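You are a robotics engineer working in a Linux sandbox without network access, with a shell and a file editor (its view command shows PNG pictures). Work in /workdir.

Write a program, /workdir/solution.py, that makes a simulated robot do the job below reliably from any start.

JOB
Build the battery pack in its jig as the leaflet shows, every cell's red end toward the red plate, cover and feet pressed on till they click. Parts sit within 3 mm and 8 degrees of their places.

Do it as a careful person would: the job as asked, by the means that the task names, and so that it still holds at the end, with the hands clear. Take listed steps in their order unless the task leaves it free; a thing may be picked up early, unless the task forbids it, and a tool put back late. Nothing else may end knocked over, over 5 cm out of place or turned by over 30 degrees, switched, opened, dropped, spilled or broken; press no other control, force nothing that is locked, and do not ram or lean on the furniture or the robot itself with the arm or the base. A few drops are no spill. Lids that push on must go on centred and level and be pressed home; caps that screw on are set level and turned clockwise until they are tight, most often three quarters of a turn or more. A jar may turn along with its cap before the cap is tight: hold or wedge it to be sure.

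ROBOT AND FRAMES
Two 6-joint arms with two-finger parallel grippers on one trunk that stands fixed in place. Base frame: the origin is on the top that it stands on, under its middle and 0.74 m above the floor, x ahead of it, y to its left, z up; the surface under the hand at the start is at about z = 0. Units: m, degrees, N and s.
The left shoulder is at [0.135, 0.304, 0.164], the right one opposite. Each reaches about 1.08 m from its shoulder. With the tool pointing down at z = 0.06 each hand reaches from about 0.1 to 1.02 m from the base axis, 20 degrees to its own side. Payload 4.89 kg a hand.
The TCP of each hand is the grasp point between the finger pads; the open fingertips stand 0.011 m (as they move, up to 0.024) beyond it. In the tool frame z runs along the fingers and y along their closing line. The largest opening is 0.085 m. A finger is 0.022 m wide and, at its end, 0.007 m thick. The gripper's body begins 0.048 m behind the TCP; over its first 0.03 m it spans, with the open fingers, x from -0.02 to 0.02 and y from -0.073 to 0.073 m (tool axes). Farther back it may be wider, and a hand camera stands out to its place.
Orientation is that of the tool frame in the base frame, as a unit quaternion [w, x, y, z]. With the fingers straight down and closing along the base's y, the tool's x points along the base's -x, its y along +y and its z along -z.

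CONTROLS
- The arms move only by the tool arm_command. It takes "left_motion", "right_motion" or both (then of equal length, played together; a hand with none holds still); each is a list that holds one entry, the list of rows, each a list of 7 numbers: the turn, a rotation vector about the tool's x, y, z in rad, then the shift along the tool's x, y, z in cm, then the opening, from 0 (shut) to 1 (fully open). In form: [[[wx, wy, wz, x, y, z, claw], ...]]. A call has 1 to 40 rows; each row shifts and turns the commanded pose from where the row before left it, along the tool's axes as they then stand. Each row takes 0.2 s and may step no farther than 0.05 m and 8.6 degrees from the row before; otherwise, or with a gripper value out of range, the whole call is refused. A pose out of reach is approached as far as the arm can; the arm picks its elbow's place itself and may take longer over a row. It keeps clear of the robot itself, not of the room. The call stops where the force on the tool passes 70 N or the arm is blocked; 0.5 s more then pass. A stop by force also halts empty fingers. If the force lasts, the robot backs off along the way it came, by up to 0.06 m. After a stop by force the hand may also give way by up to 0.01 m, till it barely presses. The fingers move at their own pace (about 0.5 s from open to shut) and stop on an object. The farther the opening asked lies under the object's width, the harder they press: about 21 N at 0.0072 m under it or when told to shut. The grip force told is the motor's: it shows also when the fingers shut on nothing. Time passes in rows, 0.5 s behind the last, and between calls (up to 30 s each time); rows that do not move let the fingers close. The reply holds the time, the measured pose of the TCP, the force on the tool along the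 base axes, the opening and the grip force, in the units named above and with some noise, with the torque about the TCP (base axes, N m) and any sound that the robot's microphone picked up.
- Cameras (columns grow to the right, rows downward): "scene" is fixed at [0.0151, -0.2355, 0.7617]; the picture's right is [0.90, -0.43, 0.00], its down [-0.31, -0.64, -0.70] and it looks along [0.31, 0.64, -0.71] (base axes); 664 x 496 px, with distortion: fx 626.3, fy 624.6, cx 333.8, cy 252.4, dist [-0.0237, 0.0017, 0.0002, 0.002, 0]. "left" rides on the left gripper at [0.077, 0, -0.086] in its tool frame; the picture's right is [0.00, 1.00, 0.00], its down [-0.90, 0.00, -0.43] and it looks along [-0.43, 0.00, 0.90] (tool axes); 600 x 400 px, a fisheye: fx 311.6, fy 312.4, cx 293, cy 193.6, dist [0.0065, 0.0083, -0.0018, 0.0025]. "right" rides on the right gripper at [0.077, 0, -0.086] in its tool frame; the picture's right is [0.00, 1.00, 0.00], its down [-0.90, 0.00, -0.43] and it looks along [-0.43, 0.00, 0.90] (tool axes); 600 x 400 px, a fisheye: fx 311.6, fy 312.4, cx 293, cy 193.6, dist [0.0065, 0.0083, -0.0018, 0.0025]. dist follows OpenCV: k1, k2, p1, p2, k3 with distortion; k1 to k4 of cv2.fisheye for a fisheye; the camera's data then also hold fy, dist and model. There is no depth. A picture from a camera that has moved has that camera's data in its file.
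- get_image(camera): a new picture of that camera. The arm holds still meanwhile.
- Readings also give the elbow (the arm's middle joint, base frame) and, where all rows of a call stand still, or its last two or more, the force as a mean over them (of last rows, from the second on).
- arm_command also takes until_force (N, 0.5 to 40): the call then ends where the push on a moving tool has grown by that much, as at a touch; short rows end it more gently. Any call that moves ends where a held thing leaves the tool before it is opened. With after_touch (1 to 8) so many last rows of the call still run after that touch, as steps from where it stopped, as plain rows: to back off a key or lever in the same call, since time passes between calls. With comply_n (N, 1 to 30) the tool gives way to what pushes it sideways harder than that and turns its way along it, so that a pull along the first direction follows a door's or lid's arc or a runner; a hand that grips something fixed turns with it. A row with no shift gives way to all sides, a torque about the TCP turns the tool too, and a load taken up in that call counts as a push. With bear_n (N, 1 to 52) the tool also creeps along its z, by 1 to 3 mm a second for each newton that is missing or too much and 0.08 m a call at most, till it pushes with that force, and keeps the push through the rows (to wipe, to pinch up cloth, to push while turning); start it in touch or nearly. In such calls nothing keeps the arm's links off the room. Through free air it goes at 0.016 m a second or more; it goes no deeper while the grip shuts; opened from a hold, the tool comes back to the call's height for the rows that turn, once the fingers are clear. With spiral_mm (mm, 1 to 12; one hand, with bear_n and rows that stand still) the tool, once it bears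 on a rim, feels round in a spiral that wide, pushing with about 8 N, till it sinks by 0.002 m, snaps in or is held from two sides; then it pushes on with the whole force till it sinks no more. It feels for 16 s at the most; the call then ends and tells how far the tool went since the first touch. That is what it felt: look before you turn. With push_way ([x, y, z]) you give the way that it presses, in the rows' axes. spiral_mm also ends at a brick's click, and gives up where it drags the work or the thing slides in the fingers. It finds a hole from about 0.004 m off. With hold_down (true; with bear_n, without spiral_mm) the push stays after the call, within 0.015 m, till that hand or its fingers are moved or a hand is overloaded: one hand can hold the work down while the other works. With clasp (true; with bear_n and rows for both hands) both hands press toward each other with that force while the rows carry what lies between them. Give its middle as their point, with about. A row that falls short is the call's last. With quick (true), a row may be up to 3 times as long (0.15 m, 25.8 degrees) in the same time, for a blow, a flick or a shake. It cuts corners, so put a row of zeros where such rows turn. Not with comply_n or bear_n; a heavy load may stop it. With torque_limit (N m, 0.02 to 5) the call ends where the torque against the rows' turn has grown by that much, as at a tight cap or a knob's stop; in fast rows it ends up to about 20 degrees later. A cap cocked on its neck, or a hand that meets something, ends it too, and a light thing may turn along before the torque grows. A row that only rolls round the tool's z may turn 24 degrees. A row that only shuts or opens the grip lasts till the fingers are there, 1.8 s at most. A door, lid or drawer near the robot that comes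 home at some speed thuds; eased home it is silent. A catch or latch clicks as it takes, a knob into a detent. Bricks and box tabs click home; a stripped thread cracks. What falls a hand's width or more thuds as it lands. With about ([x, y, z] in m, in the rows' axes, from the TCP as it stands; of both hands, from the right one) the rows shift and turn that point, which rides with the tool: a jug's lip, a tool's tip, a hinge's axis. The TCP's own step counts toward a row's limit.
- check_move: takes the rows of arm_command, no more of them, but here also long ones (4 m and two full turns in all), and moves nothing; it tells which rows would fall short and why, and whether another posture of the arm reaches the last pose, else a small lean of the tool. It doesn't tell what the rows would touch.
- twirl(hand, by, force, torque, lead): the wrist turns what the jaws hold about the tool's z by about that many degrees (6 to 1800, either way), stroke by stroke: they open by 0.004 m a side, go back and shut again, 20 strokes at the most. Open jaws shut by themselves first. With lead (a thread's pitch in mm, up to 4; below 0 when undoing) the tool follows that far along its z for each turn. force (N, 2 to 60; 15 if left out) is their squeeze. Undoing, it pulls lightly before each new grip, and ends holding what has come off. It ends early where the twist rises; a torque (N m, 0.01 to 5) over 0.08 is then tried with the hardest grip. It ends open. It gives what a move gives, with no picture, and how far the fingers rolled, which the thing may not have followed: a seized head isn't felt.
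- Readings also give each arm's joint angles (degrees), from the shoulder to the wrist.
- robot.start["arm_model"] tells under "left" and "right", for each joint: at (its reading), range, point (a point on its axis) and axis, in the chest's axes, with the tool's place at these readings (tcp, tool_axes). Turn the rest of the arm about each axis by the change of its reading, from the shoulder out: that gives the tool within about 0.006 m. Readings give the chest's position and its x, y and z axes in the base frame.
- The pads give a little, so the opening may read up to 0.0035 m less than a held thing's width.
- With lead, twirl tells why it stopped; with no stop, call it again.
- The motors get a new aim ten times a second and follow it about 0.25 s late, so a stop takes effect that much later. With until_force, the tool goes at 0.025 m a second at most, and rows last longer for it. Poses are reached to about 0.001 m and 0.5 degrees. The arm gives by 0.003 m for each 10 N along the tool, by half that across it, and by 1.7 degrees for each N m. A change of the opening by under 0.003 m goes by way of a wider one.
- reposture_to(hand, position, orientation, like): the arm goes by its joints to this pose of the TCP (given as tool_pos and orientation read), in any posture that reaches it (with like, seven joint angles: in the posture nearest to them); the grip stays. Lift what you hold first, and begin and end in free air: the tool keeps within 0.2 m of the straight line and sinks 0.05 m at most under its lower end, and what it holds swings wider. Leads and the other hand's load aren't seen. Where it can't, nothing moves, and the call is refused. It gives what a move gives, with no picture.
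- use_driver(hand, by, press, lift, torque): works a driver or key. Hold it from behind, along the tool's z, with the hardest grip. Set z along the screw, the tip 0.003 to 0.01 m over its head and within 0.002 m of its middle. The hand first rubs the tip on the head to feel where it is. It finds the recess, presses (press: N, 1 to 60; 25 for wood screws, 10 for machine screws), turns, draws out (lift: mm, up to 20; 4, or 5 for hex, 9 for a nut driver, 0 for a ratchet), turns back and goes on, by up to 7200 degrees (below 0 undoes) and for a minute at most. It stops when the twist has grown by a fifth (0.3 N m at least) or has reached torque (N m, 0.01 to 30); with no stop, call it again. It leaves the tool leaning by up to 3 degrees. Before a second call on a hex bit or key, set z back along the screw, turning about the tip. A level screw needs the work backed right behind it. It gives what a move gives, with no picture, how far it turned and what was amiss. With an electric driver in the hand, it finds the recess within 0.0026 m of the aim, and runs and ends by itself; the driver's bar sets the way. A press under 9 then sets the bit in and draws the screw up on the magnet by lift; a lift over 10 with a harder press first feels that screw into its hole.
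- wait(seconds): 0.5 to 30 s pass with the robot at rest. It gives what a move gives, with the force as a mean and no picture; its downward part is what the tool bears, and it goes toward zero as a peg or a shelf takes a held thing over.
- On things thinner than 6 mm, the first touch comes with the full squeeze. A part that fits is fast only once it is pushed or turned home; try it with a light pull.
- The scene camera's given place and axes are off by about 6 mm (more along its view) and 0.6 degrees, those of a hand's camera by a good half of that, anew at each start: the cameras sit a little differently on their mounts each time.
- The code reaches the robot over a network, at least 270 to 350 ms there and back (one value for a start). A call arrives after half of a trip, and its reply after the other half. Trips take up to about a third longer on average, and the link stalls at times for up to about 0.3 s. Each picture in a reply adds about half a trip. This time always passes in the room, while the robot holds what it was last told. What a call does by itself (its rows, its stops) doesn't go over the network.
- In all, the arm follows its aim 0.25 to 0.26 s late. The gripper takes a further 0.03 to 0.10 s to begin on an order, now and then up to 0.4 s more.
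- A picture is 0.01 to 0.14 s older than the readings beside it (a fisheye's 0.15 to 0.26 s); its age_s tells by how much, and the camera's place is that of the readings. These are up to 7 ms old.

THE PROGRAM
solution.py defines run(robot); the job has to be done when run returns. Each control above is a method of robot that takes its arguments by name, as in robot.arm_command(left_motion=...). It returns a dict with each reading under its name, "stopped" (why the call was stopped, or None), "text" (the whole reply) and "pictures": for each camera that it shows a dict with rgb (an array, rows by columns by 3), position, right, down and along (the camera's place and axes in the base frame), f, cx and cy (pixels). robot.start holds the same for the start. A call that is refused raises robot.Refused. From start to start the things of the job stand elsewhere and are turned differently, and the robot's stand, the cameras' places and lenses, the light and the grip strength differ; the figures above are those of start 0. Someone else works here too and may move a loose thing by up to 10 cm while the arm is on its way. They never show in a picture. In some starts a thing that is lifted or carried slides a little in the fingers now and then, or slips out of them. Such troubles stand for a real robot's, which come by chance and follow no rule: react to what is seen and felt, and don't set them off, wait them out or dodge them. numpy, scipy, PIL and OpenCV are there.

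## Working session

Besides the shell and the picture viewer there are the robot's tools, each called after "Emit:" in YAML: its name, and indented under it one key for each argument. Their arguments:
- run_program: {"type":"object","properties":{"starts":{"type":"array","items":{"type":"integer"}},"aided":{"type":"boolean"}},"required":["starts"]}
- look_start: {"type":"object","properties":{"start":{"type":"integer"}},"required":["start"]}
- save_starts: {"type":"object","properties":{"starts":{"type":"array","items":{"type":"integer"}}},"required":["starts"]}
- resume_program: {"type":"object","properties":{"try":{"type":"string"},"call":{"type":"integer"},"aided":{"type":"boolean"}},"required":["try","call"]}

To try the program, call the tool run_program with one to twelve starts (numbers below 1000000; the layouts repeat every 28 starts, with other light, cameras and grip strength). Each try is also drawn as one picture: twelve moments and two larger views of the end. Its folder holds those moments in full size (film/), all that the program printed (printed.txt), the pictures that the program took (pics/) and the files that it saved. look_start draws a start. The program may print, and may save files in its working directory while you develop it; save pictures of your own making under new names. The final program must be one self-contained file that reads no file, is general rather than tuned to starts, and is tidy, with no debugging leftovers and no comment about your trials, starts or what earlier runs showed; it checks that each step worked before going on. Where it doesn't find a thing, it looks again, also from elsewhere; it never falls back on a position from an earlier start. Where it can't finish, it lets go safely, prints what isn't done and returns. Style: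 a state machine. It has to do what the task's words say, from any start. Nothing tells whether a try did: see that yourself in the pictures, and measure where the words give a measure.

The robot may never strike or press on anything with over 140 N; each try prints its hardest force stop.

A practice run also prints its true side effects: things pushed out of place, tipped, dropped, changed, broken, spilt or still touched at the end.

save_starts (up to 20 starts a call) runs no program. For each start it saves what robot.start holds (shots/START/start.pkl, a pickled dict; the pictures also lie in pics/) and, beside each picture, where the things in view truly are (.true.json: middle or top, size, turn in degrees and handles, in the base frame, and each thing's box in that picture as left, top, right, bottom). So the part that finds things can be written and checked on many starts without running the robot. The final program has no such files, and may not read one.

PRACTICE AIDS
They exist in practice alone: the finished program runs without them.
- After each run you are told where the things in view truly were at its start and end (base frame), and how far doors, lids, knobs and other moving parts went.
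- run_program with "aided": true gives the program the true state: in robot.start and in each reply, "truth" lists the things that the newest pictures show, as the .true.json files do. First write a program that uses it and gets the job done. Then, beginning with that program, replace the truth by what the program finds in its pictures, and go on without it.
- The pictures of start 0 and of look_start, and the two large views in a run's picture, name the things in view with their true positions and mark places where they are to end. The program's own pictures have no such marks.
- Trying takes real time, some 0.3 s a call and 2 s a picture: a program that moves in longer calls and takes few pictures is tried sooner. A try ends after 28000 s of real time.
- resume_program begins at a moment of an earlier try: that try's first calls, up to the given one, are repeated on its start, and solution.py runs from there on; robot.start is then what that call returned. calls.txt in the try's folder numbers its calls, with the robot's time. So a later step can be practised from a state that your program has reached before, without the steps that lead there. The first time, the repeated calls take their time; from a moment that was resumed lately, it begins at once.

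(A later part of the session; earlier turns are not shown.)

```bash
cd /workdir; cat src/a_geometry.py src/b_arm.py
```

```text
"""Builds the six-cell battery pack in its jig, as the leaflet shows.

Poses are 4 x 4 matrices in metres; the dimensions of parts are written in millimetres.
"""
from contextlib import suppress
from dataclasses import dataclass
from enum import Enum, auto
from functools import partial
from itertools import chain, count, islice, product

import cv2
import numpy as np
from scipy.ndimage import gaussian_filter1d
from scipy.optimize import least_squares
from scipy.spatial.transform import Rotation

MM = 0.001
X, Y, Z = np.eye(3)


class Trouble(Exception):
    """A step did not go as planned; then is the state to go on with, if not the usual one."""

    def __init__(self, message, then=None):
        super().__init__(message)
        self.then = then


# ---------------------------------------------------------------- geometry

def shift(offset):
    offset = np.asarray(offset, float)
    pose = np.tile(np.eye(4), offset.shape[:-1] + (1, 1))
    pose[..., :3, 3] = offset
    return pose


def twist(step):
    """The pose of a shift (first three numbers) and a rotation vector (last three)."""
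    step = np.asarray(step, float)
    pose = shift(step[..., :3])
    pose[..., :3, :3] = Rotation.from_rotvec(step[..., 3:]).as_matrix()
    return pose


def untwist(pose):
    return np.concatenate([pose[..., :3, 3], Rotation.from_matrix(pose[..., :3, :3]).as_rotvec()], -1)


def turn(axis, degrees):
    vector = np.radians(np.asarray(degrees, float))[..., None] * axis
    return twist(np.concatenate([0 * vector, vector], -1))


def inverse(pose):
    back = pose.copy()
    back[..., :3, :3] = np.swapaxes(pose[..., :3, :3], -1, -2)
    back[..., :3, 3] = -(pose[..., :3, :3] * pose[..., :3, 3:]).sum(-2)
    return back


def carry(pose, points):
    return np.asarray(points) @ pose[:3, :3].T + pose[:3, 3]


def nudge(pose, step):
    """Shifts a pose and turns it about its own origin, both along the base axes."""
    return shift(pose[:3, 3]) @ twist(step) @ shift(-pose[:3, 3]) @ pose


def difference(goal, pose):
    """The step that nudges pose onto goal."""
    angles = Rotation.from_matrix(goal[:3, :3] @ pose[:3, :3].T).as_rotvec()
    return np.r_[goal[:3, 3] - pose[:3, 3], angles]


def raised(pose, height):
    return shift(np.asarray(height)[..., None] * Z) @ pose


def norm(vectors):
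    return np.linalg.norm(vectors, axis=-1)


def unit(vectors):
    return vectors / (norm(vectors)[..., None] + 1e-12)


def dot(a, b):
    return (a * b).sum(-1)


def capsule_gaps(first, second):
    """Gaps between capsules, each given as (one end, other end, radius)."""
    (a0, a1, ra), (b0, b1, rb) = first, second
    u, v, w = a1 - a0, b1 - b0, a0 - b0
    uu, vv, uv, uw, vw = dot(u, u), dot(v, v), dot(u, v), dot(u, w), dot(v, w)
    s = np.clip((uv * vw - uw * vv) / (uu * vv - uv * uv + 1e-12), 0, 1)
    t = np.clip((uv * s + vw) / vv, 0, 1)
    s = np.clip((uv * t - uw) / uu, 0, 1)
    return norm(w + u * s[..., None] - v * t[..., None]) - ra - rb


class Boxes:
    """A set of oriented boxes; the poses may have leading batch axes."""
    SIGNS = np.array(list(product((-1, 1), repeat=3)))

    def __init__(self, poses, halves):
        self.poses, self.halves = poses, halves

    @classmethod
    def spanning(cls, *spans):
        """Boxes given as (x from, x to, y from, y to, z from, z to) in millimetres."""
        spans = np.array(spans, float).reshape(-1, 3, 2) * MM
        return cls(shift(spans.mean(-1)), abs(spans[..., 1] - spans[..., 0]) / 2)

    def __add__(self, other):
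        return Boxes(np.concatenate([self.poses, other.poses]), np.concatenate([self.halves, other.halves]))

    def at(self, pose):
        return Boxes(pose[..., None, :, :] @ self.poses, self.halves)

    def grown(self, margin):
        return Boxes(self.poses, self.halves + margin)

    def corners(self):
        local = self.SIGNS * self.halves[:, None]
        points = local @ np.swapaxes(self.poses[..., :3, :3], -1, -2) + self.poses[..., None, :3, 3]
        return points.reshape(points.shape[:-3] + (8 * len(self.halves), 3))

    def gap(self, other):
        """A lower bound of the distance to another set, by separating axes; negative where they overlap."""
        relative = inverse(other.poses) @ self.poses[..., None, :, :]
        axes, offset = relative[..., :3, :3], relative[..., :3, 3]
        mine, theirs, _ = np.broadcast_arrays(self.halves[:, None], other.halves, offset)
        along_theirs = abs(offset) - theirs - (abs(axes) * mine[..., None, :]).sum(-1)
        along_mine = abs((axes * offset[..., None]).sum(-2)) - mine - (abs(axes) * theirs[..., None]).sum(-2)
        gaps = np.maximum(along_theirs.max(-1), along_mine.max(-1))
        near = gaps < 3 * MM
        normals = np.cross(np.eye(3)[:, None], np.swapaxes(axes[near], 1, 2)[:, None]).reshape(-1, 9, 3)
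        across = (abs(dot(normals, offset[near][:, None])) - dot(abs(normals), theirs[near][:, None])
                  - dot(abs(normals @ axes[near]), mine[near][:, None]))
        gaps[near] = np.maximum(gaps[near], ((across - 1e-6) / (norm(normals) + 1e-9)).max(-1))
        return gaps.min((-1, -2))

    def local(self, points):
        return np.einsum('...mi,mij->...mj', points[..., None, :] - self.poses[:, :3, 3], self.poses[:, :3, :3])

    def distance(self, points):
        beyond = abs(self.local(points)) - self.halves
        return (norm(np.maximum(beyond, 0)) + np.minimum(beyond.max(-1), 0)).min(-1)

    def hide(self, eye, points):
        """Which points have a box between them and the eye."""
        start = self.local(eye)
        way = self.local(points) - start + 1e-12
        a, b = (-self.halves - start) / way, (self.halves - start) / way
        enters, leaves = np.minimum(a, b).max(-1), np.maximum(a, b).min(-1)
        return ((0 < enters) & (enters < leaves) & (enters < 1)).any(-1)


# ---------------------------------------------------------------- arms

WIDEST = 0.085
DOWN = turn(Y, 180)
CAMERA = np.array([0.077, 0, -0.086])
CLAW_WIDTHS = ((0, 0.008, 0.0207, 0.0429, 0.0644, 0.0725, WIDEST), (0, 0.1, 0.25, 0.5, 0.75, 0.85, 1))
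PARKED = {'left': (30, -15, 50, 35, 90, 30), 'right': (5, -20, 112, 92, 90, 5)}


def fingertip(opening):
    """How far the fingertips stand beyond the tool's centre point; they swing on an arc."""
    return np.sqrt(0.0575 ** 2 - (opening / 2 - 0.0057) ** 2) - 0.0331


def hand_boxes(opening):
    inner, tip = opening / 2 / MM, fingertip(opening) / MM
    spans = [(-38, 38, -43, 43, -150, -62), (30, 98, -22, 22, -118, -80)]
    for side in (-1, 1):
        spans += [(-11, 11, side * inner, side * (inner + 7.5), tip - 19, tip),
                  (-11, 11, side * inner, side * (inner + 15), tip - 39, tip - 19),
                  (-20, 20, side * inner, side * (inner + 32), -80, tip - 39)]
    return Boxes.spanning(*spans)


class Linkage:
    """Closed-form kinematics of one arm, elbow up. Joints are in degrees and may come in batches."""
    UPPER, FORE, SIDE, WRIST, TOOL = 0.425, 0.392, 0.134, 0.1, 0.242
    MOVING = [0, 1, 3, 4, 5, 6]
    # From the base to the fingers: each link's radius, and the radius that the robot keeps clear.
    RADII = np.array([75, 40, 60, 60, 50, 55, 40, 42, 42, 42, 42, 24, 18, 18, 5, 5, 5, 5]) * MM
    GUARDS = np.array([80, 86, 71, 70, 62, 67, 50, 66, 52, 52, 63, 25, 27, 27, 10, 10, 10, 10]) * MM
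    SHOULDER, HAND, FINGERS = 3, 10, 12
    OWN_PAIRS = np.array([(a, b) for a in range(7, 18) for b in range(7 if a > 10 else 5 if a > 7 else 4)]).T

    def __init__(self, start, side):
        model = start['arm_model'][side]
        self.base = np.array(start['chest position']) + model['point'][0]
        self.sign = -1 if side == 'left' else 1
        self.low, self.high = np.array(model['range'])[self.MOVING].T

    def plane(self, azimuth):
        """The arm's outward direction and the normal of the plane that it folds in."""
        c, s = np.cos(azimuth), np.sin(azimuth)
        return np.stack([c, s, 0 * c], -1), self.sign * np.stack([-s, c, 0 * c], -1)

    def skeleton(self, joints):
        """The plane's normal, the elbow, the three wrist points and the tool's pose."""
        a = np.radians(np.moveaxis(np.asarray(joints, float), -1, 0))
        out, normal = self.plane(self.sign * a[0])
        a = a[..., None]

        def leaning(angle):
            return out * np.sin(angle) + Z * np.cos(angle)

        fold = np.pi / 2 + a[1] + a[2] - a[3]
        elbow = self.base + leaning(a[1]) * self.UPPER
        first = elbow + leaning(a[1] + a[2]) * self.FORE
        second = first + normal * self.SIDE
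        third = second + leaning(fold) * self.WRIST
        z = leaning(fold + np.pi / 2) * np.sin(a[4]) + normal * np.cos(a[4])
        x = -leaning(fold) * np.cos(a[5]) - np.cross(z, leaning(fold)) * np.sin(self.sign * a[5])
        tool = shift(third + z * self.TOOL)
        tool[..., :3, :3] = np.stack([x, np.cross(z, x), z], -1)
        return normal, elbow, first, second, third, tool

    def tool(self, joints):
        return self.skeleton(joints)[-1]

    def joints(self, tool):
        """Not a number where the pose is out of reach."""
        x, z = tool[..., :3, 0], tool[..., :3, 2]
        third = tool[..., :3, 3] - z * self.TOOL - self.base
        with np.errstate(invalid='ignore'):
            azimuth = np.arctan2(third[..., 1], third[..., 0]) - self.sign * np.arcsin(self.SIDE / norm(third[..., :2]))
            out, normal = self.plane(azimuth)
            fold = np.arctan2(dot(z, out), z[..., 2]) % (2 * np.pi) - np.pi / 2
            wrist = out * np.sin(fold)[..., None] + Z * np.cos(fold)[..., None]
            second = third - wrist * self.WRIST
            far, up = dot(second, out), second[..., 2]
            bend = np.arccos((far ** 2 + up ** 2 - self.UPPER ** 2 - self.FORE ** 2) / (2 * self.UPPER * self.FORE))
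        lift = np.arctan2(far, up) - np.arctan2(self.FORE * np.sin(bend), self.UPPER + self.FORE * np.cos(bend))
        roll = np.arctan2(-dot(x, np.cross(z, wrist)), -dot(x, wrist))
        return np.degrees(np.stack([self.sign * azimuth, lift, bend, np.pi / 2 + lift + bend - fold,
                                    np.arccos(np.clip(dot(z, normal), -1, 1)), self.sign * roll], -1))

    def links(self, joints, opening):
        """The two ends of each link's capsule."""
        n, elbow, first, second, third, tool = self.skeleton(joints)
        base, wrist, z = self.base + 0 * n, unit(third - second), tool[..., :3, 2]
        half, tip = opening / 2, fingertip(opening)
        ends = [(base - Z * 0.16, base - Z * 0.15), (base - Z * 0.105, base - Z * 0.095),
                (base - Z * 0.1, base + Z * 0.02), (base + n * 0.038, base + n * 0.158),
                (base + n * 0.138, elbow + n * 0.138), (elbow + n * 0.027, elbow + n * 0.147),
                (elbow + n * 0.007, first + n * 0.007), (first - n * 0.013, first + n * 0.127),
                (second - wrist * 0.01, second + wrist * 0.11), (third - z * 0.02, third + z * 0.06)]
        hand = [((0, 0, -0.16), (0, 0, -0.085)), ((0.04, 0, -0.1), (0.08, 0, -0.095))]
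        hand += [((0, s * 0.045, -0.075), (0, s * (half + 0.014), tip - 0.05)) for s in (-1, 1)]
        hand += [((x, s * (half + 0.004), tip - 0.04), (x, s * (half + 0.004), tip - 0.004))
                 for s in (-1, 1) for x in (-0.007, 0.007)]
        ends += [tuple(tool[..., :3, :] @ np.r_[point, 1] for point in pair) for pair in hand]
        return np.stack([a for a, _ in ends], -2), np.stack([b for _, b in ends], -2)

    def travel_left(self, joints):
        """The room left to the joints' ends and to a stretched or folded wrist or elbow, as a length."""
        spare = np.minimum(joints - self.low, self.high - joints).min(-1)
        spare = np.minimum(spare, np.minimum(joints[..., 2] - 12, 60 - abs(joints[..., 4] - 90)))
        return np.nan_to_num(spare, nan=-1000) * 0.003


class Link:
    """The line to the robot; keeps the newest readings and the clicks heard."""

    def __init__(self, robot):
        self.robot, self.readings, self.clicks = robot, robot.start, 0

    def call(self, control, **arguments):
        try:
            reply = getattr(self.robot, control)(**arguments)
        except self.robot.Refused as refusal:
            raise Trouble(f'{control} was refused: {refusal}')
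        if 'left_tool_pos' in reply:
            self.readings = reply
            self.clicks += any(sound in reply['text'].partition('heard:')[2] for sound in ('snap', 'click'))
        return reply


class Arm:
    """One arm with its gripper and camera."""

    def __init__(self, link, side):
        self.link, self.side = link, side
        self.linkage = Linkage(link.readings, side)
        self.camera = Camera(link.readings['pictures'][side])
        self.aim = self.pose
        self.opening = min(self.width, WIDEST)
        self.load = None
        self.first_picture = Picture(link.readings['pictures'][side], self.camera, hand_boxes(self.width).at(self.pose))

    def reading(self, name):
        return np.array(self.link.readings[f'{self.side}_{name}'], float)

    @property
    def pose(self):
        pose = shift(self.reading('tool_pos'))
        pose[:3, :3] = Rotation.from_quat(np.roll(self.reading('orientation'), -1)).as_matrix()
        return self.camera.stand @ pose

    @property
    def joints(self):
        return self.reading('joint angles')[Linkage.MOVING]

    @property
    def width(self):
        return float(self.reading('gripper_width'))

    def rows(self, poses):
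        poses = np.array([self.aim, *poses])
        steps = untwist(inverse(poses[:-1]) @ poses[1:])
        claw = np.full((len(steps), 1), np.interp(self.opening, *CLAW_WIDTHS))
        return np.hstack([steps[:, 3:], steps[:, :3] * 100, claw]).tolist()

    def play(self, poses, rest=0, free=True, **options):
        """Runs the tool through the poses. Returns why it was stopped, if it was."""
        poses = list(poses) + [poses[-1]] * rest
        for first in range(0, len(poses), 40):
            batch = poses[first:first + 40]
            reply = self.link.call('arm_command', **{f'{self.side}_motion': [self.rows(batch)]}, **options)
            error = difference(self.pose, batch[-1])
            if reply['stopped'] or norm(error[:3]) > 0.012:
                self.aim = self.pose
                return reply['stopped'] or 'the arm fell short'
            self.aim = nudge(batch[-1], error * (0.3 if free and rest else 0))
        return None

    def line(self, goal, step):
        way = difference(goal, self.aim)
        rows = int(np.ceil(max(norm(way[:3]) / step, norm(way[3:]) / np.radians(6), 0.1)))
        return [nudge(self.aim, way * (i + 1) / rows) for i in range(rows)]

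    def follow(self, poses, rest=2):
        stopped = self.play(poses, rest)
        if stopped:
            raise Trouble(f'the {self.side} arm was stopped: {stopped}')

    def slide(self, goal, step=0.02, rest=2):
        self.follow(self.line(goal, step), rest)

    def feel(self, goal, force, step):
        """Moves in a straight line until the push has grown by force. Tells whether it has."""
        return self.play(self.line(goal, step), free=False, until_force=force) is not None

    def settle(self, goal, frame, slack):
        """Corrects the pose until its error lies within the slack along and about the frame's axes."""
        scatter = np.random.default_rng(0).normal(size=(14, 6)) * np.r_[[0.15 * MM] * 3, [0.001] * 3]
        for attempt, dither in enumerate(scatter):
            error = np.linalg.solve(looseness(frame, slack[:3], slack[3:]), difference(goal, self.pose))
            if abs(error).max() < 1 + attempt / 12:
                return
            self.slide(nudge(goal, dither), rest=1)

    def set_opening(self, opening):
        self.opening = float(np.clip(opening, 0, WIDEST))
        self.play([self.aim], rest=2, free=False)

    def reaches(self, poses):
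        """Asks the robot itself whether it would follow the poses."""
        some = np.unique(np.linspace(0, len(poses) - 1, 40).round().astype(int))
        reply = self.link.call('check_move', **{f'{self.side}_motion': [self.rows(np.array(poses)[some])]})
        return 'fall short' not in reply['text']

    def picture(self):
        data = self.link.call('get_image', camera=self.side)['pictures'][self.side]
        return Picture(data, self.camera, hand_boxes(self.width).at(self.pose))
```

```bash
cd /workdir; cat src/e_planner.py src/f_bench.py
```

```text
# ---------------------------------------------------------------- planning

HOVER = 0.04
LONGEST_DROP = 8
# Where the arms must not go: too far back, too far to the right, and into the robot's pedestal and mast.
BOUNDS = Boxes.spanning((-900, -450, -1500, 1500, -100, 1500), (-900, 1500, -1500, -750, -100, 1500),
                        (-150, 65, -60, 60, -100, 130), (-150, 25, -25, 25, 0, 900))


def crowding(room):
    """The cost of having little room left."""
    return np.where(room > -0.003, (np.clip(0.025 - room, 0, None) / 0.01) ** 2, np.inf)


def cheapest(costs, most):
    """The indices of so many of the lowest finite costs."""
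    order = np.argsort(costs, None)[:most]
    return zip(*np.unravel_index(order[np.isfinite(costs.ravel()[order])], costs.shape))


@dataclass
class Hold:
    """How an arm holds a part: grip is the tool's pose in the part's frame. It is let go by drop over target."""
    arm: Arm
    pinch: Pinch
    grip: np.ndarray
    cost: float
    target: np.ndarray = None
    drop: float = 0

    def hand(self):
        """The room that the hand takes, in the part's frame, as it comes, shuts, opens and goes."""
        opened = hand_boxes(self.pinch.opening)
        return (opened + opened.at(shift(-0.015 * Z)) + hand_boxes(self.pinch.width * MM)).at(self.grip)


class Planner:
    """Keeps the arms clear of each other, of themselves, of the wall and of the leaflet."""

    def __init__(self, arms):
        self.arms, self.mishaps = arms, {arm: [] for arm in arms}
        self.clear_height = 0.045
        leftmost = max(np.max(arm.linkage.links(arm.joints, WIDEST), (0, 1))[1] for arm in arms)
        self.room = BOUNDS + Boxes.spanning((-900, 900, leftmost / MM + 80, 1500, -100, 1500),
                                            (520, 900, -900, 900, -100, 270))

    def furnish(self, jig):
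        self.room = BOUNDS + ROOM.at(jig)

    def other(self, arm):
        return self.arms[1 - self.arms.index(arm)]

    def margin(self, arm, joints, opening, their_joints=None, hands_meet=False):
        """The least room left anywhere, in metres. The other arm is parked unless its joints are given."""
        linkage, guards, other = arm.linkage, Linkage.GUARDS, self.other(arm)
        spare = linkage.travel_left(joints)
        valid = spare > -0.02
        a, b = linkage.links(joints[valid], opening)
        i, j = Linkage.OWN_PAIRS
        own = capsule_gaps((a[:, i], b[:, i], guards[i]), (a[:, j], b[:, j], guards[j])).min(-1)
        theirs = np.broadcast_to(PARKED[other.side] if their_joints is None else their_joints, joints.shape)
        between = capsule_gaps((a[:, :, None], b[:, :, None], guards[:, None]),
                               (*other.linkage.links(theirs[valid][:, None], other.opening), guards))
        between[:, Linkage.HAND:, Linkage.HAND:] += hands_meet
        points = a[:, :, None] + (b - a)[:, :, None] * np.linspace(0, 1, 4)[:, None]
        room = (self.room.distance(points).min(-1) - Linkage.RADII).min(-1) - 0.004
        heights = points[..., 2].min(-1) - Linkage.RADII
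        bench = np.minimum(heights[:, Linkage.SHOULDER:Linkage.HAND].min(-1) - 0.03,
                           heights[:, Linkage.HAND:Linkage.FINGERS].min(-1) - 0.012)
        spare[valid] = np.min([spare[valid], own, between.min((-1, -2)), room, bench], 0)
        return np.nan_to_num(spare, nan=-1)

    def awkwardness(self, arm, stages, opening, steepest=56):
        """The cost of each tool pose of stages[0], which is reached by way of the other stages."""
        tools = stages[0]
        slant = np.degrees(np.arccos(np.clip(-tools[..., 2, 2], -1, 1)))
        costs, fine = np.full(slant.shape, np.inf), slant < steepest
        room = self.margin(arm, arm.linkage.joints(np.stack(stages)[:, fine]), opening).min(0)
        costs[fine] = (slant[fine] / 30) ** 2 + crowding(room)
        for mishap in self.mishaps[arm]:
            apart = np.hypot(norm((tools - mishap)[..., :3, 3]) / 0.015, norm(norm((tools - mishap)[..., :3, :3])) / 0.6)
            costs += np.where(apart < 0.15, np.inf, 6 * np.exp(-apart ** 2))
        return costs

    def lifted(self, arm, tools, height, opening):
        """The tools so much higher: straight up or, where that is cramped, back along the fingers."""
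        up = raised(tools, height)
        back = tools @ shift(height / np.minimum(tools[..., 2, 2:3], -0.5) * Z)
        rooms = [self.margin(arm, arm.linkage.joints(poses), opening) for poses in (up, back)]
        return np.where((rooms[0] < np.minimum(rooms[1] - MM, 12 * MM))[:, None, None], back, up)

    # -- ways through the air

    def routes(self, arm, goal):
        """Free ways to the goal joints, the shortest first, each as tool poses a row apart."""
        start, other = arm.linkage.joints(arm.aim), self.other(arm)
        start = arm.joints if np.isnan(start).any() else start
        opening = max(arm.opening, arm.width)
        body = hand_boxes(opening)
        corners = (body if arm.load is None else body + arm.load).corners()
        solid = self.room if other.load is None else self.room + other.load.at(other.pose)

        def rooms(joints):
            tools = arm.linkage.tool(joints)
            points = corners @ np.swapaxes(tools[:, :3, :3], 1, 2) + tools[:, None, :3, 3]
            return np.stack([self.margin(arm, joints, opening, other.joints),
                             points[..., 2].min(-1) - self.clear_height + 0.014, solid.distance(points).min(-1)], -1)

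        ends = np.array([start, goal])
        allowed = rooms(ends) - 0.003

        def free(a, b):
            joints = np.linspace(a, b, int(abs(b - a).max() / 3) + 3)
            away = abs(joints[:, None] - ends).max(-1)[..., None] * 0.0003
            return (rooms(joints) >= np.minimum((allowed + away).min(1), 0.012)).all()

        for stops in self.detours(arm, start, goal):
            stops = [start, *stops, goal]
            if all(free(a, b) for a, b in zip(stops, stops[1:])):
                yield [pose for a, b in zip(stops, stops[1:]) for pose in self.steps(arm, a, b)]

    def detours(self, arm, start, goal):
        """Lists of joint poses to pass on the way, the shortest first."""
        yield []
        linkage, random = arm.linkage, np.random.default_rng(0)
        ends = linkage.tool(np.array([start, goal]))
        for height in (0.03, 0.08, 0.15):
            above = linkage.joints(raised(ends, height))
            if not np.isnan(above).any():
                yield list(above)
        blend = random.uniform(0, 1, (600, 2, 6))
        stops = start + (goal - start) * np.sort(blend, 1)
        stops += random.normal(size=blend.shape) * (12, 12, 18, 15, 12, 10) * random.uniform(0.2, 2, (600, 1, 1))
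        stops[::2, 1] = stops[::2, 0]
        stops = stops[(self.margin(arm, stops, WIDEST, self.other(arm).joints) > 0.012).all(-1)]
        length = norm(stops[:, 0] - start) + norm(stops[:, 1] - stops[:, 0]) + norm(goal - stops[:, 1])
        yield from stops[np.argsort(length)[:120]]

    @staticmethod
    def steps(arm, start, goal):
        for rows in count(1):
            poses = arm.linkage.tool(np.linspace(start, goal, rows + 1))
            moves = untwist(inverse(poses[:-1]) @ poses[1:])
            if norm(moves[:, :3]).max() < 0.04 and norm(moves[:, 3:]).max() < np.radians(7.5):
                return list(poses[1:])

    # -- poses to look and to press from

    def viewpoints(self, arm, target, distance, unlike):
        """Tool poses that put the target before the camera, from other sides than the pictures in unlike."""
        yaw, pitch, roll = np.array(list(product(range(0, 360, 15), (-25, -12, 0, 12, 25), (-25, -12, 0, 12, 25)))).T
        poses = shift(target) @ turn(Z, yaw) @ turn(Y, -pitch) @ turn(X, roll) @ DOWN
        sight = np.array([-np.sin(0.3), 0, np.cos(0.3)])
        poses = poses @ shift(-sight * distance - CAMERA)
        joints, sights = arm.linkage.joints(poses), poses[:, :3, :3] @ sight
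        fine = self.margin(arm, joints, WIDEST) > 0.015
        fine &= hand_boxes(WIDEST).at(poses).corners()[..., 2].min(-1) > self.clear_height
        costs = np.degrees(np.arccos(-sights[:, 2])) / 10 + abs(joints - arm.joints).max(-1) / 60
        for picture in unlike:
            costs += 4 * (poses[:, :3, 1] @ picture.pose[:3, 0] > 0.4)
            costs += 3 * np.exp(-(norm(sights - unit(target - picture.eye)) / 0.3) ** 2)
        return [poses[index] for index in cheapest(np.where(fine, costs, np.inf), 4)]

    def touches(self, arm, point, things):
        """Tool poses that rest the shut fingertips on the point, the handiest first."""
        yaw, lean = np.array(list(product(range(0, 360, 15), range(-40, 41, 10)))).T
        poses = shift(point) @ turn(Z, yaw) @ turn(Y, lean) @ shift(-0.011 * np.sign(lean)[:, None] * X)
        poses = poses @ DOWN @ shift(-fingertip(0) * Z)
        costs = self.awkwardness(arm, [poses, raised(poses, 0.025)], 0) + (lean / 17) ** 2
        costs += abs(arm.linkage.joints(poses) - arm.joints).max(-1) / 60
        fine = hand_boxes(0).at(poses).gap(things) > 0.7 * MM
        return [poses[index] for index in cheapest(np.where(fine, costs, np.inf), 4)]

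    # -- ways to hold a part

    def picks(self, arm, pinch, part, things):
        """The pinch's grips, and what it costs to take the part up with each."""
        grips, costs = pinch.grips(part.kind.half)
        if pinch.faces is not None and (part.pose @ pinch.faces)[:, 2, 2].max() < 0.7:
            return grips[:0], costs[:0]
        tools = part.pose @ grips
        lifted = self.lifted(arm, tools, max(self.clear_height - part.kind.underside(part.pose), 0.02), pinch.opening)
        costs = costs + self.awkwardness(arm, [tools, tools @ shift(-HOVER * Z), lifted], pinch.opening)
        grips, costs = grips[np.isfinite(costs)], costs[np.isfinite(costs)]
        hand = hand_boxes(pinch.opening) + hand_boxes(pinch.width * MM)
        blocked = hand.at(part.pose @ grips).gap(things) < MM
        for _ in range(pinch.spare):
            grips[blocked], costs[blocked] = grips[blocked] @ shift(-MM * Z), costs[blocked] + 1.5
            blocked[blocked] = hand.at(part.pose @ grips[blocked]).gap(things) < MM
        return grips[~blocked], costs[~blocked]

    def placings(self, arm, pinch, grips, costs, part, targets, things, most_drop):
        """Holds, with these grips, that put the part on one of the targets and touch no things."""
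        tools = targets[:, None] @ grips
        lifted = raised(tools, self.clear_height - part.kind.underside(targets)[:, None])
        costs = costs + self.awkwardness(arm, [tools, lifted], pinch.opening)
        costs += np.nan_to_num(abs(arm.linkage.joints(tools) - arm.linkage.joints(part.pose @ grips)).max(-1)) / 300
        hand = hand_boxes((pinch.width + 4) * MM) + hand_boxes(pinch.width * MM)
        drops = np.arange(0, most_drop + 0.1, 0.5) * MM
        for t, g in cheapest(costs, 40):
            fits = hand.at(raised(tools[t, g], drops)).gap(things) > 0.7 * MM
            if fits.any():
                drop = drops[fits.argmax()]
                yield Hold(arm, pinch, grips[g], costs[t, g] + drop / (4 * MM), targets[t], drop)

    def carries(self, part, targets, things, most_drop):
        """The holds with which one arm takes the part to one of the targets, best first."""
        holds = []
        for pinch, arm in product(part.kind.pinches, self.arms):
            if all(hold.cost > pinch.cost for hold in holds):
                holds += self.placings(arm, pinch, *self.picks(arm, pinch, part, things), part, targets, things, most_drop)
        return sorted(holds, key=lambda hold: hold.cost)

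    def handy(self, kind, places):
        """Those of the places in which the part stands upright, or lies so that an arm could stand it up."""
        fine = places[:, 2, 2] > 0.5
        for pinch, arm in product([pinch for pinch in kind.pinches if pinch.faces is ON_SIDE], self.arms):
            grips = pinch.grips(kind.half)[0]
            tools = places[~fine, None] @ grips[grips[:, 2, 2] < -0.6]
            fine[~fine] = np.isfinite(self.awkwardness(arm, [tools, tools @ shift(-HOVER * Z)], pinch.opening)).any(-1)
        return places[fine]

    def relay(self, part, targets, things):
        """Two holds, if there are any: one takes the part up and hands it to the other, which puts it on a target."""
        kind, pairs = part.kind, []
        for giver, taker in (self.arms, self.arms[::-1]):
            gives = [Hold(giver, pinch, grip, cost) for pinch in kind.pinches
                     for grip, cost in zip(*self.picks(giver, pinch, part, things))]
            takes = [hold for pinch in kind.pinches if pinch.faces is None for hold in
                     self.placings(taker, pinch, *pinch.grips(kind.half), part, targets, things, kind.drop)]
            pairs += product(*(sorted(holds, key=lambda hold: hold.cost)[:30] for holds in (gives, takes)))
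        pairs.sort(key=lambda pair: pair[0].cost + pair[1].cost)
        for give, take in islice((pair for pair in pairs if pair[0].hand().gap(pair[1].hand()) > 1.5 * MM), 8):
            give.target = self.meeting(part, give, take)
            if give.target is not None:
                return [give, take]
        return []

    def meeting(self, part, give, take):
        """A pose of the part, low over the bench, at which both arms can hold it."""
        middle = Rotation.align_vectors(Z[None], -(give.grip + take.grip)[None, :3, 2])[0].as_rotvec()
        draws = np.random.default_rng(0).uniform((0.25, 0, 0.06, 0, -12, -12), (0.45, 0.35, 0.1, 360, 12, 12), (1000, 6))
        poses = shift(draws[:, :3]) @ turn(Z, draws[:, 3]) @ turn(X, draws[:, 4]) @ turn(Y, draws[:, 5])
        poses = poses @ twist(np.r_[0, 0, 0, middle])
        giving, taking, coming = (hold.arm.linkage.joints(poses @ hold.grip @ shift(-back * Z))
                                  for hold, back in ((give, 0), (take, 0), (take, 1.5 * HOVER)))
        room = np.min([self.margin(give.arm, giving, give.pinch.opening, taking, hands_meet=True),
                       self.margin(take.arm, taking, take.pinch.opening, giving, hands_meet=True),
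                       self.margin(take.arm, coming, take.pinch.opening, giving)], 0)
        costs = crowding(room - 0.01) + norm(draws[:, :3] - part.pose[:3, 3]) / 0.1 + draws[:, 2] / 0.03
        costs += self.awkwardness(give.arm, [poses @ give.grip], give.pinch.opening, 65)
        costs += self.awkwardness(take.arm, [poses @ take.grip], take.pinch.opening, 65)
        costs[part.kind.underside(poses) < self.clear_height] = np.inf
        return next((poses[index] for index in cheapest(costs, 1)), None)


# ---------------------------------------------------------------- what is on the bench

# The kinds that are hardest to mistake come first, so that their places are ruled out for the others.
KINDS = (CELL, COVER, PLATES['red'], PLATES['yellow'], PLATES['blue'], BOARD, FUSE, PLATES['black'], FOOT)
# The heights, in millimetres, at which a fallen part is looked for.
SUPPORTS = (0, 4, 8, 12, 16, 21, 26, 30)


def levelled(pose):
    """The pose turned, by as little as it takes, until one of its axes is upright."""
    axis = max((*pose[:3, :3].T, *-pose[:3, :3].T), key=lambda axis: axis[2])
    return nudge(pose, np.r_[0, 0, 0, unit(np.cross(axis, Z)) * np.arccos(min(axis[2], 1))])


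class Bench:
    """The jig, the loose parts and the seats, as far as they have been seen.

    upset holds the kinds of which one may have fallen; hints are finds that need another look;
    phantoms are finds that did not hold up, and count against the next find in the same place.
    """
    CELL_SIZE = 4 * MM

    def __init__(self):
        self.jig, self.bare = None, 0
        self.parts, self.trays, self.hints, self.phantoms, self.upset = [], [], [], [], set()
        self.seats = seats()

    def loose(self, kind):
        return [part for part in self.parts if part.kind is kind]

    def missing(self, kind):
        return max(sum(seat.kind is kind and seat.part is None for seat in self.seats) - len(self.loose(kind)), 0)

    def targets(self, kind):
        """The poses in which a part would fill the next seat of its kind."""
        return next(self.jig @ seat.pose @ kind.symmetries for seat in self.seats if seat.kind is kind and seat.part is None)

    def neighbours(self, part):
        """The loose parts that may be in the way of the fingers, the nearest first."""
        gaps = {other: other.box.gap(part.box) for other in self.parts if other is not part}
        return [other for other in sorted(gaps, key=gaps.get) if gaps[other] < 0.025]

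    def stretch(self, *kinds):
        """Where to look for parts of these kinds."""
        return WHOLE_BENCH if CELL in kinds and CELL in self.upset else BENCH

    def add(self, part):
        self.parts.append(part)
        if part.kind not in self.upset:
            self.trays += [box.at(raised(part.pose, -part.pose[2, 3])) for box in part.kind.berth]

    def forget(self, part):
        self.parts = [other for other in self.parts if other is not part]
        self.upset.add(part.kind)

    def fill(self, seat, part):
        self.forget(part)
        seat.part = Part(seat.kind, self.jig @ seat.pose)
        self.upset, self.phantoms = set(filter(self.missing, self.upset)), []

    def others(self, but):
        """The parts, loose or seated, but one."""
        return [part for part in self.parts + [seat.part for seat in self.seats if seat.part] if part is not but]

    def things(self, but=None, fixed=TOP + SHELL):
        """Boxes round everything that the fingers must not touch."""
        return sum((part.box for part in self.others(but)), fixed.at(self.jig))

    def obstacles(self, part):
        """The things round the part, with the trays and rails that it lies on or near."""
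        near = [box for box in self.trays if -2.5 * MM < box.gap(part.core) < 0.06]
        return sum(near, self.things(but=part))

    def occupant(self, seat):
        """A loose part that has come to lie in or just over the seat."""
        leeway = 1.6 if seat.kind.squaring else 1
        for part in self.loose(seat.kind):
            for pose in self.jig @ seat.pose @ seat.kind.symmetries:
                off = difference(part.pose, pose)
                if norm(off[:2]) < 4 * MM * leeway and off[2] < 10 * MM and norm(off[3:]) < np.radians(22) * leeway:
                    return part
        return None

    def clearings(self, part):
        """Poses in which the part would rest on the bare bench with room all round, upright or on its side."""
        points = sheet(self.jig, *BENCH, 0, self.CELL_SIZE)
        room = cv2.distanceTransform(np.pad(np.uint8(self.bare > 0.5), 1), cv2.DIST_L2, 3)[1:-1, 1:-1] * self.CELL_SIZE
        room = np.minimum(room, self.things(part, ROOM + SHELL).distance(points))
        places, start = [], part.pose[:3, 3]
        for point in sorted(points[room > part.kind.half.max() + 0.018], key=lambda point: norm(point - start)):
            if all(norm(point - place) > 0.035 + 0.2 * norm(point - start) for place in places):
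                places.append(point)
        lying = shift(-start) @ levelled(part.pose)
        rests = [UPRIGHT[0], *(ON_SIDE if lying[2, 2] < -0.5 else [lying] if lying[2, 2] < 0.5 else [])]
        return [np.array([shift(place - part.kind.underside(rest) * Z) @ turn(Z, yaw) @ rest
                          for place in places for yaw in range(0, 360, 30)]).reshape(-1, 4, 4) for rest in rests]

    def measure(self, part, pictures):
        """Fits the part to the pictures that show it best. From 0 to 1, how well they agree; None if too few do."""
        kind, blind = part.kind, self.things(but=part)
        key = kind.figure(part.pose, part.pose[:3, 3] + Z)[0].box.at(part.pose).corners()
        views = [picture for picture in pictures if picture.shows(key).mean() > 0.7]
        views = sorted(views, key=lambda picture: picture.pixel_size(part.pose[:3, 3]))[:4]
        if len(views) < 2:
            return None
        if part.fallen:
            levers = np.sqrt(dot(kind.half, kind.half) - kind.half ** 2)
            match = fit(kind, part.pose, views, looseness(part.pose, (2, 2, 2), np.degrees(3 * MM / levers)), blind)
            level = levelled(match.pose)
            support = min((0, kind.stands * MM), key=lambda height: abs(height - kind.underside(level)))
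            if abs(support - kind.underside(level)) < 2.5 * MM:
                lying = fit(kind, raised(level, support - kind.underside(level)), views, kind.sliding, blind)
                match = lying if lying.found > match.found - 0.06 else match
        else:
            match = fit(kind, part.pose, views, kind.sliding, blind)
        part.pose = match.pose
        if kind.telltale and abs(part.pose[2, 2]) < 0.5:
            part.pose = right_way_up(kind, part.pose, views)
        return min(match.found, 1.7 * match.ends) * np.median([tint(kind, part.pose, view) for view in views])

    def looks_seated(self, seat, part, pictures):
        """Whether the part shows in its seat. The black plate only shows if it has toppled, by its bright window."""
        kind, pose = seat.kind, self.jig @ seat.pose
        if kind is PLATES['black']:
            points = sheet(pose, (-9 * MM, 5 * MM), (-16 * MM, 16 * MM), 7 * MM, MM)
            note('  blackness', mosaic(pictures, points, kind.patches[0].likeness)[0].mean())
            return mosaic(pictures, points, kind.patches[0].likeness)[0].mean() > 0.65
        match = fit(kind, pose, pictures, looseness(pose, (1, 1, 1), (2, 2, 2)), self.things(but=part))
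        note('  seated', (difference(match.pose, pose) * 1000).round(1), round(match.seen, 2), round(match.found, 2))
        return match.found > 0.68 and match.seen > 0.3 and norm(difference(match.pose, pose)[:3]) < 2.5 * MM

    def possible(self, part):
        """Whether the part would lie clear of the jig and of the known parts or, if it fell, at most rest on them."""
        if part.fallen:
            return part.core.gap(sum((other.core for other in self.others(part)), (TOP + JIG_PLATE).at(self.jig))) > -2.5 * MM
        return part.box.gap(self.things(part, SHELL)) > 2 * MM

    def candidates(self, kind, pictures):
        for rest, fallen in [(UPRIGHT[0], False)] + [(rest, True) for rest in kind.rests if kind in self.upset]:
            key = kind.figure(rest, Z)[0]
            like_shell = key.colour == 'black' and key.shape != 'window'
            taken = self.things(fixed=ROOM + (SHELL if like_shell else JIG_PLATE))
            supports = SUPPORTS if fallen else [kind.stands]
            most = sum(seat.kind is kind for seat in self.seats) + 4
            for pose in spot(kind, rest, supports, pictures, self.jig, self.stretch(kind), taken, most):
                yield Part(kind, pose, fallen)
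                if kind in self.upset and not fallen:
                    yield Part(kind, pose, fallen=True)

    def survey(self, pictures, caution):
        """Follows or forgets the loose parts that the pictures contradict, and adds the missing ones that they show.

        A part that may have fallen has to score higher by caution.
        """
        hints, self.hints = self.hints, []
        share, worth = mosaic(pictures, sheet(self.jig, *BENCH, 0, self.CELL_SIZE), bareness)
        self.bare = np.where(worth > 0.05, share, self.bare)
        for part in list(self.parts):
            before, score = Part(part.kind, part.pose), self.measure(part, pictures)
            if score is None or score < 0.75 or part.apart(before) < 2.5 * MM:
                part.pose = before.pose
            if score is not None and score < 0.3:
                self.forget(part)
        for kind in filter(self.missing, KINDS):
            finds = chain((hint for hint in hints if hint.kind is kind), self.candidates(kind, pictures))
            scores = {part: self.credit(part, pictures) for part in finds}
            best = max(filter(self.possible, scores), key=scores.get, default=None)
            if best and kind in PLATES.values() and abs(best.pose[2, 2]) < 0.7:
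                window = shift(kind.flank[0].centre)
                twin = Part(kind, best.pose @ window @ turn(X, 180) @ inverse(window), fallen=True)
                scores[twin] = self.credit(twin, pictures)
            if kind in self.upset: note('   cand', kind.name, [(round(s, 2), (p.pose[:3, 3] * 1000).round().astype(int).tolist(), round(float(p.pose[2, 2]), 1), int(self.possible(p))) for p, s in sorted(scores.items(), key=lambda x: -x[1])[:3]])
            for part in sorted(scores, key=lambda part: -scores[part]):
                if self.missing(kind) and self.possible(part):
                    if scores[part] > kind.least_score + caution * (kind in self.upset):
                        self.add(part)
                    elif scores[part] > 0.35 and all(part.apart(hint) > 3 * MM for hint in self.hints):
                        self.hints.append(part)

    def credit(self, part, pictures):
        """How far a find is to be believed; one that too few pictures show is just worth another look."""
        score = self.measure(part, pictures)
        doubts = sum(phantom.kind is part.kind and phantom.apart(part) < 8 * MM for phantom in self.phantoms)
        return 0.4 if score is None else float(score) - 0.03 * part.fallen - 0.08 * doubts
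```

```bash
cd /workdir; sed -n 1,290p src/g_job.py
```

```text
# ---------------------------------------------------------------- the job

class State(Enum):
    FIND_JIG = auto()
    CALIBRATE = auto()
    SEARCH = auto()
    PLAN = auto()
    DISLODGE = auto()
    APPROACH = auto()
    GRASP = auto()
    CARRY = auto()
    HAND_OVER = auto()
    SET_DOWN = auto()
    INSERT = auto()
    SQUARE = auto()
    PRESS = auto()
    CHECK = auto()
    RECOVER = auto()
    FINISH = auto()
    DONE = auto()


# Where to try next, in millimetres across and along a part, when it lands on the rim of its seat.
FEELERS = ((0, 0), (0, 0), (0.8, 0), (-0.8, 0), (0, 1), (0, -1), (1.4, 0.8), (-1.4, -0.8), (1.4, -0.8), (-1.4, 0.8))
# The points of the jig, and the distances, from which each camera is calibrated.
CALIBRATION_VIEWS = ((0, 0.08, 0.18), (0.03, 0, 0.22), (0, -0.08, 0.18), (-0.02, 0.04, 0.17), (0.02, -0.05, 0.2))
MOST_SETBACKS = 20
MOST_LOOKS = 20


class Job:
    """The state machine: each state is a method that returns the next state, or raises Trouble."""

    def __init__(self, robot):
        self.link = Link(robot)
        self.arms = [Arm(self.link, side) for side in ('left', 'right')]
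        self.planner, self.bench = Planner(self.arms), Bench()
        self.calibrated = False
        self.pictures = []      # taken since anything on the bench was last moved
        self.lead = None        # where the part that is looked for was last
        self.doubted = None     # the last part that did not look right from the hand over it
        self.part = None
        self.hold = None        # how the part is, or is about to be, held
        self.goals = []         # what the part is being carried to: the next hold, the seat or (None) the bench
        self.setbacks = 0       # since the last part was seated
        self.clicks = 0         # heard until then
        self.fumbles = 0        # failed grasps in a row

    def run(self, state=State.FIND_JIG):
        while state is not State.DONE:
            state = self.step(state)

    def step(self, state):
        try:
            return getattr(self, state.name.lower())()
        except Exception as trouble:
            print(f'{state.name}: {trouble}')
            note('' if isinstance(trouble, Trouble) else traceback.format_exc())
            self.setbacks += 1
            return (getattr(trouble, 'then', None) or State.RECOVER) if self.setbacks < MOST_SETBACKS else State.FINISH

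    @property
    def seat(self):
        return next((seat for seat in self.bench.seats if seat.part is None), None)

    # -- moving and looking

    def route(self, arm, joints, onward=()):
        """A way to the joints through free air, from which the arm could also go on through onward; None if there is none."""
        return next((poses for poses in islice(self.planner.routes(arm, joints), 4) if arm.reaches([*poses, *onward])), None)

    def move(self, arm, joints, onward=()):
        """Takes the arm along such a way. Tells whether it went."""
        poses = self.route(arm, joints, onward)
        if poses:
            arm.follow(poses)
        return bool(poses)

    def park(self, arm):
        if abs(arm.joints - PARKED[arm.side]).max() > 5 and not self.move(arm, np.array(PARKED[arm.side], float)):
            raise Trouble(f'the {arm.side} arm finds no way aside')

    def travel(self, arm, pose, *onward):
        """Moves the tool to the pose, with the other arm out of the way. What proves out of reach is remembered."""
        if self.planner.other(arm).load is None:
            self.park(self.planner.other(arm))
        self.arm = arm
        went = self.move(arm, arm.linkage.joints(pose), onward)
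        if not went:
            self.planner.mishaps[arm].append(onward[0] if onward else pose)
        return went

    def rise(self, arm):
        """Lifts the hand and its load, gently at first, until they are clear of all that is on the bench."""
        opening = max(arm.opening, arm.width)
        hand = hand_boxes(opening)
        height = self.planner.clear_height - (hand if arm.load is None else hand + arm.load).at(arm.aim).corners()[:, 2].min()
        if height > 0:
            way = difference(self.planner.lifted(arm, arm.aim[None], height, opening)[0], arm.aim)[:3]
            heights = np.unique(np.cumsum(np.minimum(np.arange(3, 20), 10) * MM).clip(0, height))
            arm.follow(shift(heights[:, None] / height * way) @ arm.aim, rest=0)

    def look(self, target, distance, arms=None, unlike=()):
        """A picture of the target, if one can be had."""
        for arm in arms or (self.arm, self.planner.other(self.arm)):
            for pose in self.planner.viewpoints(arm, target, distance, unlike):
                arm.opening = WIDEST
                if self.travel(arm, pose):
                    return [arm.picture()]
        return []

    # -- gripping and pressing

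    def holding(self, hold):
        return -3.5 * MM < hold.arm.width - hold.pinch.width * MM < 1.5 * MM

    def confirm(self, hold):
        if not self.holding(hold):
            raise Trouble(f'the {self.part.kind.name} is not between the fingers')

    def delivery(self, hold):
        """The tool's poses over the hold's target and at it."""
        place = hold.target @ hold.grip
        return raised(place, max(self.planner.clear_height - self.part.kind.underside(hold.target), 0)), place

    def take(self, hold, pose):
        """Brings the open fingers round the part at the pose, for a flat one down to what it lies on, and shuts them."""
        arm, tool = hold.arm, pose @ hold.grip
        arm.slide(tool @ shift(-0.015 * Z), step=0.01, rest=1)
        goal = tool
        if arm.feel(tool, 6, 0.005):
            short = -(inverse(tool) @ arm.pose)[2, 3]
            if short > max(2, hold.pinch.spare + 0.5) * MM:
                self.planner.mishaps[arm].append(tool)
                raise Trouble('the fingers met something')
            goal = tool @ shift(-(short + MM) * Z)
        arm.settle(goal, goal, (1, 0.5, 1, 1, 1, 1))
        if norm(difference(arm.pose, goal)[:3]) > 4 * MM:
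            self.planner.mishaps[arm].append(tool)
            raise Trouble(f'the {arm.side} hand does not get to the {self.part.kind.name}')
        if hold.pinch.faces is ON_SIDE and hold.pinch.depth <= 5:
            arm.feel(raised(goal, -1.5 * MM), 2, 0.5 * MM)
        # The fingers centre and square the part; it keeps its place only in the plane of the pads.
        hold.grip = hold.grip @ twist(untwist(inverse(tool) @ arm.pose) * (1, 0, 1, 0, 1, 0))
        arm.set_opening(0)
        if not self.holding(hold):
            self.planner.mishaps[arm].append(tool)
        self.confirm(hold)
        arm.load = self.part.kind.box.at(inverse(hold.grip))

    def let_go(self):
        hold, self.hold = self.hold, None
        hold.arm.load = None
        hold.arm.set_opening(max(hold.arm.width, hold.pinch.width * MM) + 4 * MM)
        self.rise(hold.arm)

    def touch(self, point, force):
        """Sets the shut fingertips on the point with the force. Returns how far over it they stopped."""
        things = self.bench.things(but=self.part)
        for arm in (self.arm, self.planner.other(self.arm)):
            for tool in self.planner.touches(arm, point, things):
                arm.opening = 0
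                if self.travel(arm, raised(tool, max(self.planner.clear_height - point[2], 0.015)), tool):
                    arm.slide(raised(tool, 0.013), step=0.006, rest=0)
                    arm.feel(raised(tool, -0.006), force, 0.002)
                    return difference(arm.pose, tool)[2]
        raise Trouble(f'the {self.part.kind.name} cannot be reached with the fingertips')

    def draw(self, way, depth):
        """Draws the fingertips along the way, bearing down by depth on what they touch."""
        steps = np.linspace(0, way, int(norm(way) / MM) + 1)
        self.arm.play(shift(steps - depth * Z) @ self.arm.aim, free=False)

    def push(self, point, force, middle=None):
        """Presses on the point. Given the part's middle, draws an end that stands high off the rib it has caught on."""
        height = self.touch(point, force)
        if middle is not None and height > 3 * MM:
            self.draw(5 * MM * unit((middle - point) * (1, 1, 0)), 4 * MM)
        self.rise(self.arm)
        note('   push %.1f' % (height * 1000), 'clicks', self.link.clicks)
        return height

    # -- states

    def find_jig(self):
        """Finds the jig in the first pictures or, failing that, in a sweep over the bench."""
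        first = [arm.first_picture for arm in self.arms]
        sweep = (picture for y in (0.2, 0.4, 0, 0.3, -0.2) for picture in self.look(np.array([0.3, y, 0]), 0.33))
        for picture in chain([] if self.setbacks else first, sweep):
            jig, score = spot_jig(picture)
            ways = [adjust(way, {picture: find_marks(picture, way, 5 * MM)}) for way in jig @ turn(Z, ALONG)]
            jig, marks, _ = max(ways, key=lambda way: way[1])
            if score > 0.3 and marks >= 3:
                self.bench.jig = jig
                self.planner.furnish(jig)
                return State.CALIBRATE
        raise Trouble('the jig was not found')

    def calibrate(self):
        """Measures on the shell's marks how each camera sits, and makes the two arms agree about the jig."""
        jig, jigs, self.pictures = self.bench.jig, [], []
        for arm in self.arms:
            arm.camera.mount, pictures = np.eye(4), []
            for x, y, distance in CALIBRATION_VIEWS:
                pictures += self.look(carry(jig, (x, y, 0)), distance, [arm], pictures)
            jig = adjust(jig, {picture: search_marks(picture, jig) for picture in pictures}, [arm.camera])[0]
            jig, marks, miss = adjust(jig, {picture: find_marks(picture, jig, 3 * MM) for picture in pictures}, [arm.camera])
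            note('calibrated', arm.side, len(pictures), marks, round(miss, 2), (untwist(arm.camera.mount) * 1000).round(1), (untwist(jig) * 1000).round(1))
            if marks < 25 or miss > 0.7 or norm(untwist(arm.camera.mount)[3:]) > np.radians(2.5):
                raise Trouble(f'the {arm.side} camera does not see the marks in the shell well enough')
            grid = sheet(jig, *BENCH, 0, 0.01)
            arm.camera.grey *= np.median(np.vstack([picture.colours(grid)[picture.shows(grid)] for picture in pictures]), 0)
            jigs.append(jig)
            self.pictures += pictures
        discord = difference(jigs[1], jigs[0])
        if norm(discord[:3]) > 5 * MM or norm(discord[3:]) > np.radians(1.5):
            raise Trouble('the two cameras disagree about the jig')
        self.bench.jig = nudge(jigs[0], discord / 2)
        self.planner.furnish(self.bench.jig)
        for arm, jig in zip(self.arms, jigs):
            arm.camera.stand = self.bench.jig @ inverse(jig)
            arm.aim = arm.camera.stand @ arm.aim
        self.calibrated = True
        return State.SEARCH

    def search(self):
        """Looks at the lead from three sides, then wherever the bench is least known, until nothing is missing."""
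        bench, lead = self.bench, self.lead
        grid = sheet(bench.jig, *bench.stretch(*filter(bench.missing, KINDS)), 0.01, 0.02)
        likely = (self.planner.room.distance(grid) > 0) * (1 if lead is None else np.exp(-norm(grid - lead) / 0.15))
        tried = np.zeros(grid.shape[:2])
        for looks in range(1, MOST_LOOKS + 1):
            views = tried + sum(picture.shows(grid) & (norm(grid - picture.eye) < 0.36) for picture in self.pictures)
            need = cv2.GaussianBlur(0.4 ** views * likely, (0, 0), 3, borderType=cv2.BORDER_CONSTANT)
            hints = [hint.pose[:3, 3] for hint in bench.hints]
            need += sum(np.exp(-norm(grid - hint) / 0.02) for hint in hints) * 0.2 ** tried
            near = lead is not None and looks <= 3
            target = lead if near else grid[np.unravel_index(need.argmax(), need.shape)]
            tried += norm(grid - target) < 0.05
            near = near or any(norm(target - hint) < 0.03 for hint in hints)
            self.pictures += self.look(target, 0.2 if near else 0.26, unlike=self.pictures[-2 if near else -1:])
            if looks >= (6 if lead is None else 3) and self.pictures:
                bench.survey(self.pictures, caution=np.interp(looks, (3, 8), (0.2, 0)))
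                if not any(map(bench.missing, KINDS)):
                    break
        note('searched', looks, [(kind.name, bench.missing(kind)) for kind in KINDS if bench.missing(kind)])
        self.pictures, self.lead, bench.hints = [], None, []
        return State.PLAN

    def plan(self):
        """Chooses the next part and its way: straight to the seat, from hand to hand, or first to a better place."""
        seat, bench, planner = self.seat, self.bench, self.planner
        if seat is None:
            return State.FINISH
        kind, targets = seat.kind, bench.targets(seat.kind)
        planner.clear_height = max(bench.things().corners()[:, 2].max() + 0.012, 0.045)
        occupant = bench.occupant(seat)
        if seat.presses < 2 and (occupant or kind in bench.upset and bench.missing(kind)):
            self.part = occupant or Part(kind, bench.jig @ seat.pose)
            return State.SQUARE if kind.squaring else State.PRESS
        seat.presses = 0
        waiting = [bench.occupant(other) for other in bench.seats if other.part is None]
        parts = [occupant] if occupant else [part for part in bench.loose(kind) if part not in waiting]
        if not parts:
            bench.upset.add(kind)
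            self.setbacks += MOST_SETBACKS // 5
            raise Trouble(f'the {seat.name} was not found')
        for group in ([part for part in parts if part.fallen], [part for part in parts if not part.fallen]):
            ways = [(part, hold) for part in group for hold in planner.carries(part, targets, bench.obstacles(part), kind.drop)]
            ways += [(part, *holds) for part in group if (not ways or part.pose[2, 2] < 0.5)
                     and (holds := planner.relay(part, targets, bench.obstacles(part)))]
            if ways:
                return self.set_out(*min(ways, key=lambda way: way[1].cost + 1.5 * (way[1].arm is not self.arm)), seat)
            for part in group:
                if hold := self.to_clearing(part):
                    return self.set_out(part, hold, None)
        for part in bench.neighbours(parts[0]):
            if hold := self.to_clearing(part):
                return self.set_out(part, hold, None)
        self.part = parts[0]
        raise Trouble(f'no grip takes the {kind.name} to its seat', then=State.DISLODGE)

    def set_out(self, part, hold, *goals):
        self.part, self.hold, self.goals = part, hold, list(goals)
        return State.APPROACH

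    def to_clearing(self, part):
        """A hold that takes the part to a free place from which it could go on to its seat or, if it lies, be stood up."""
        kind, planner, bench = part.kind, self.planner, self.bench
```

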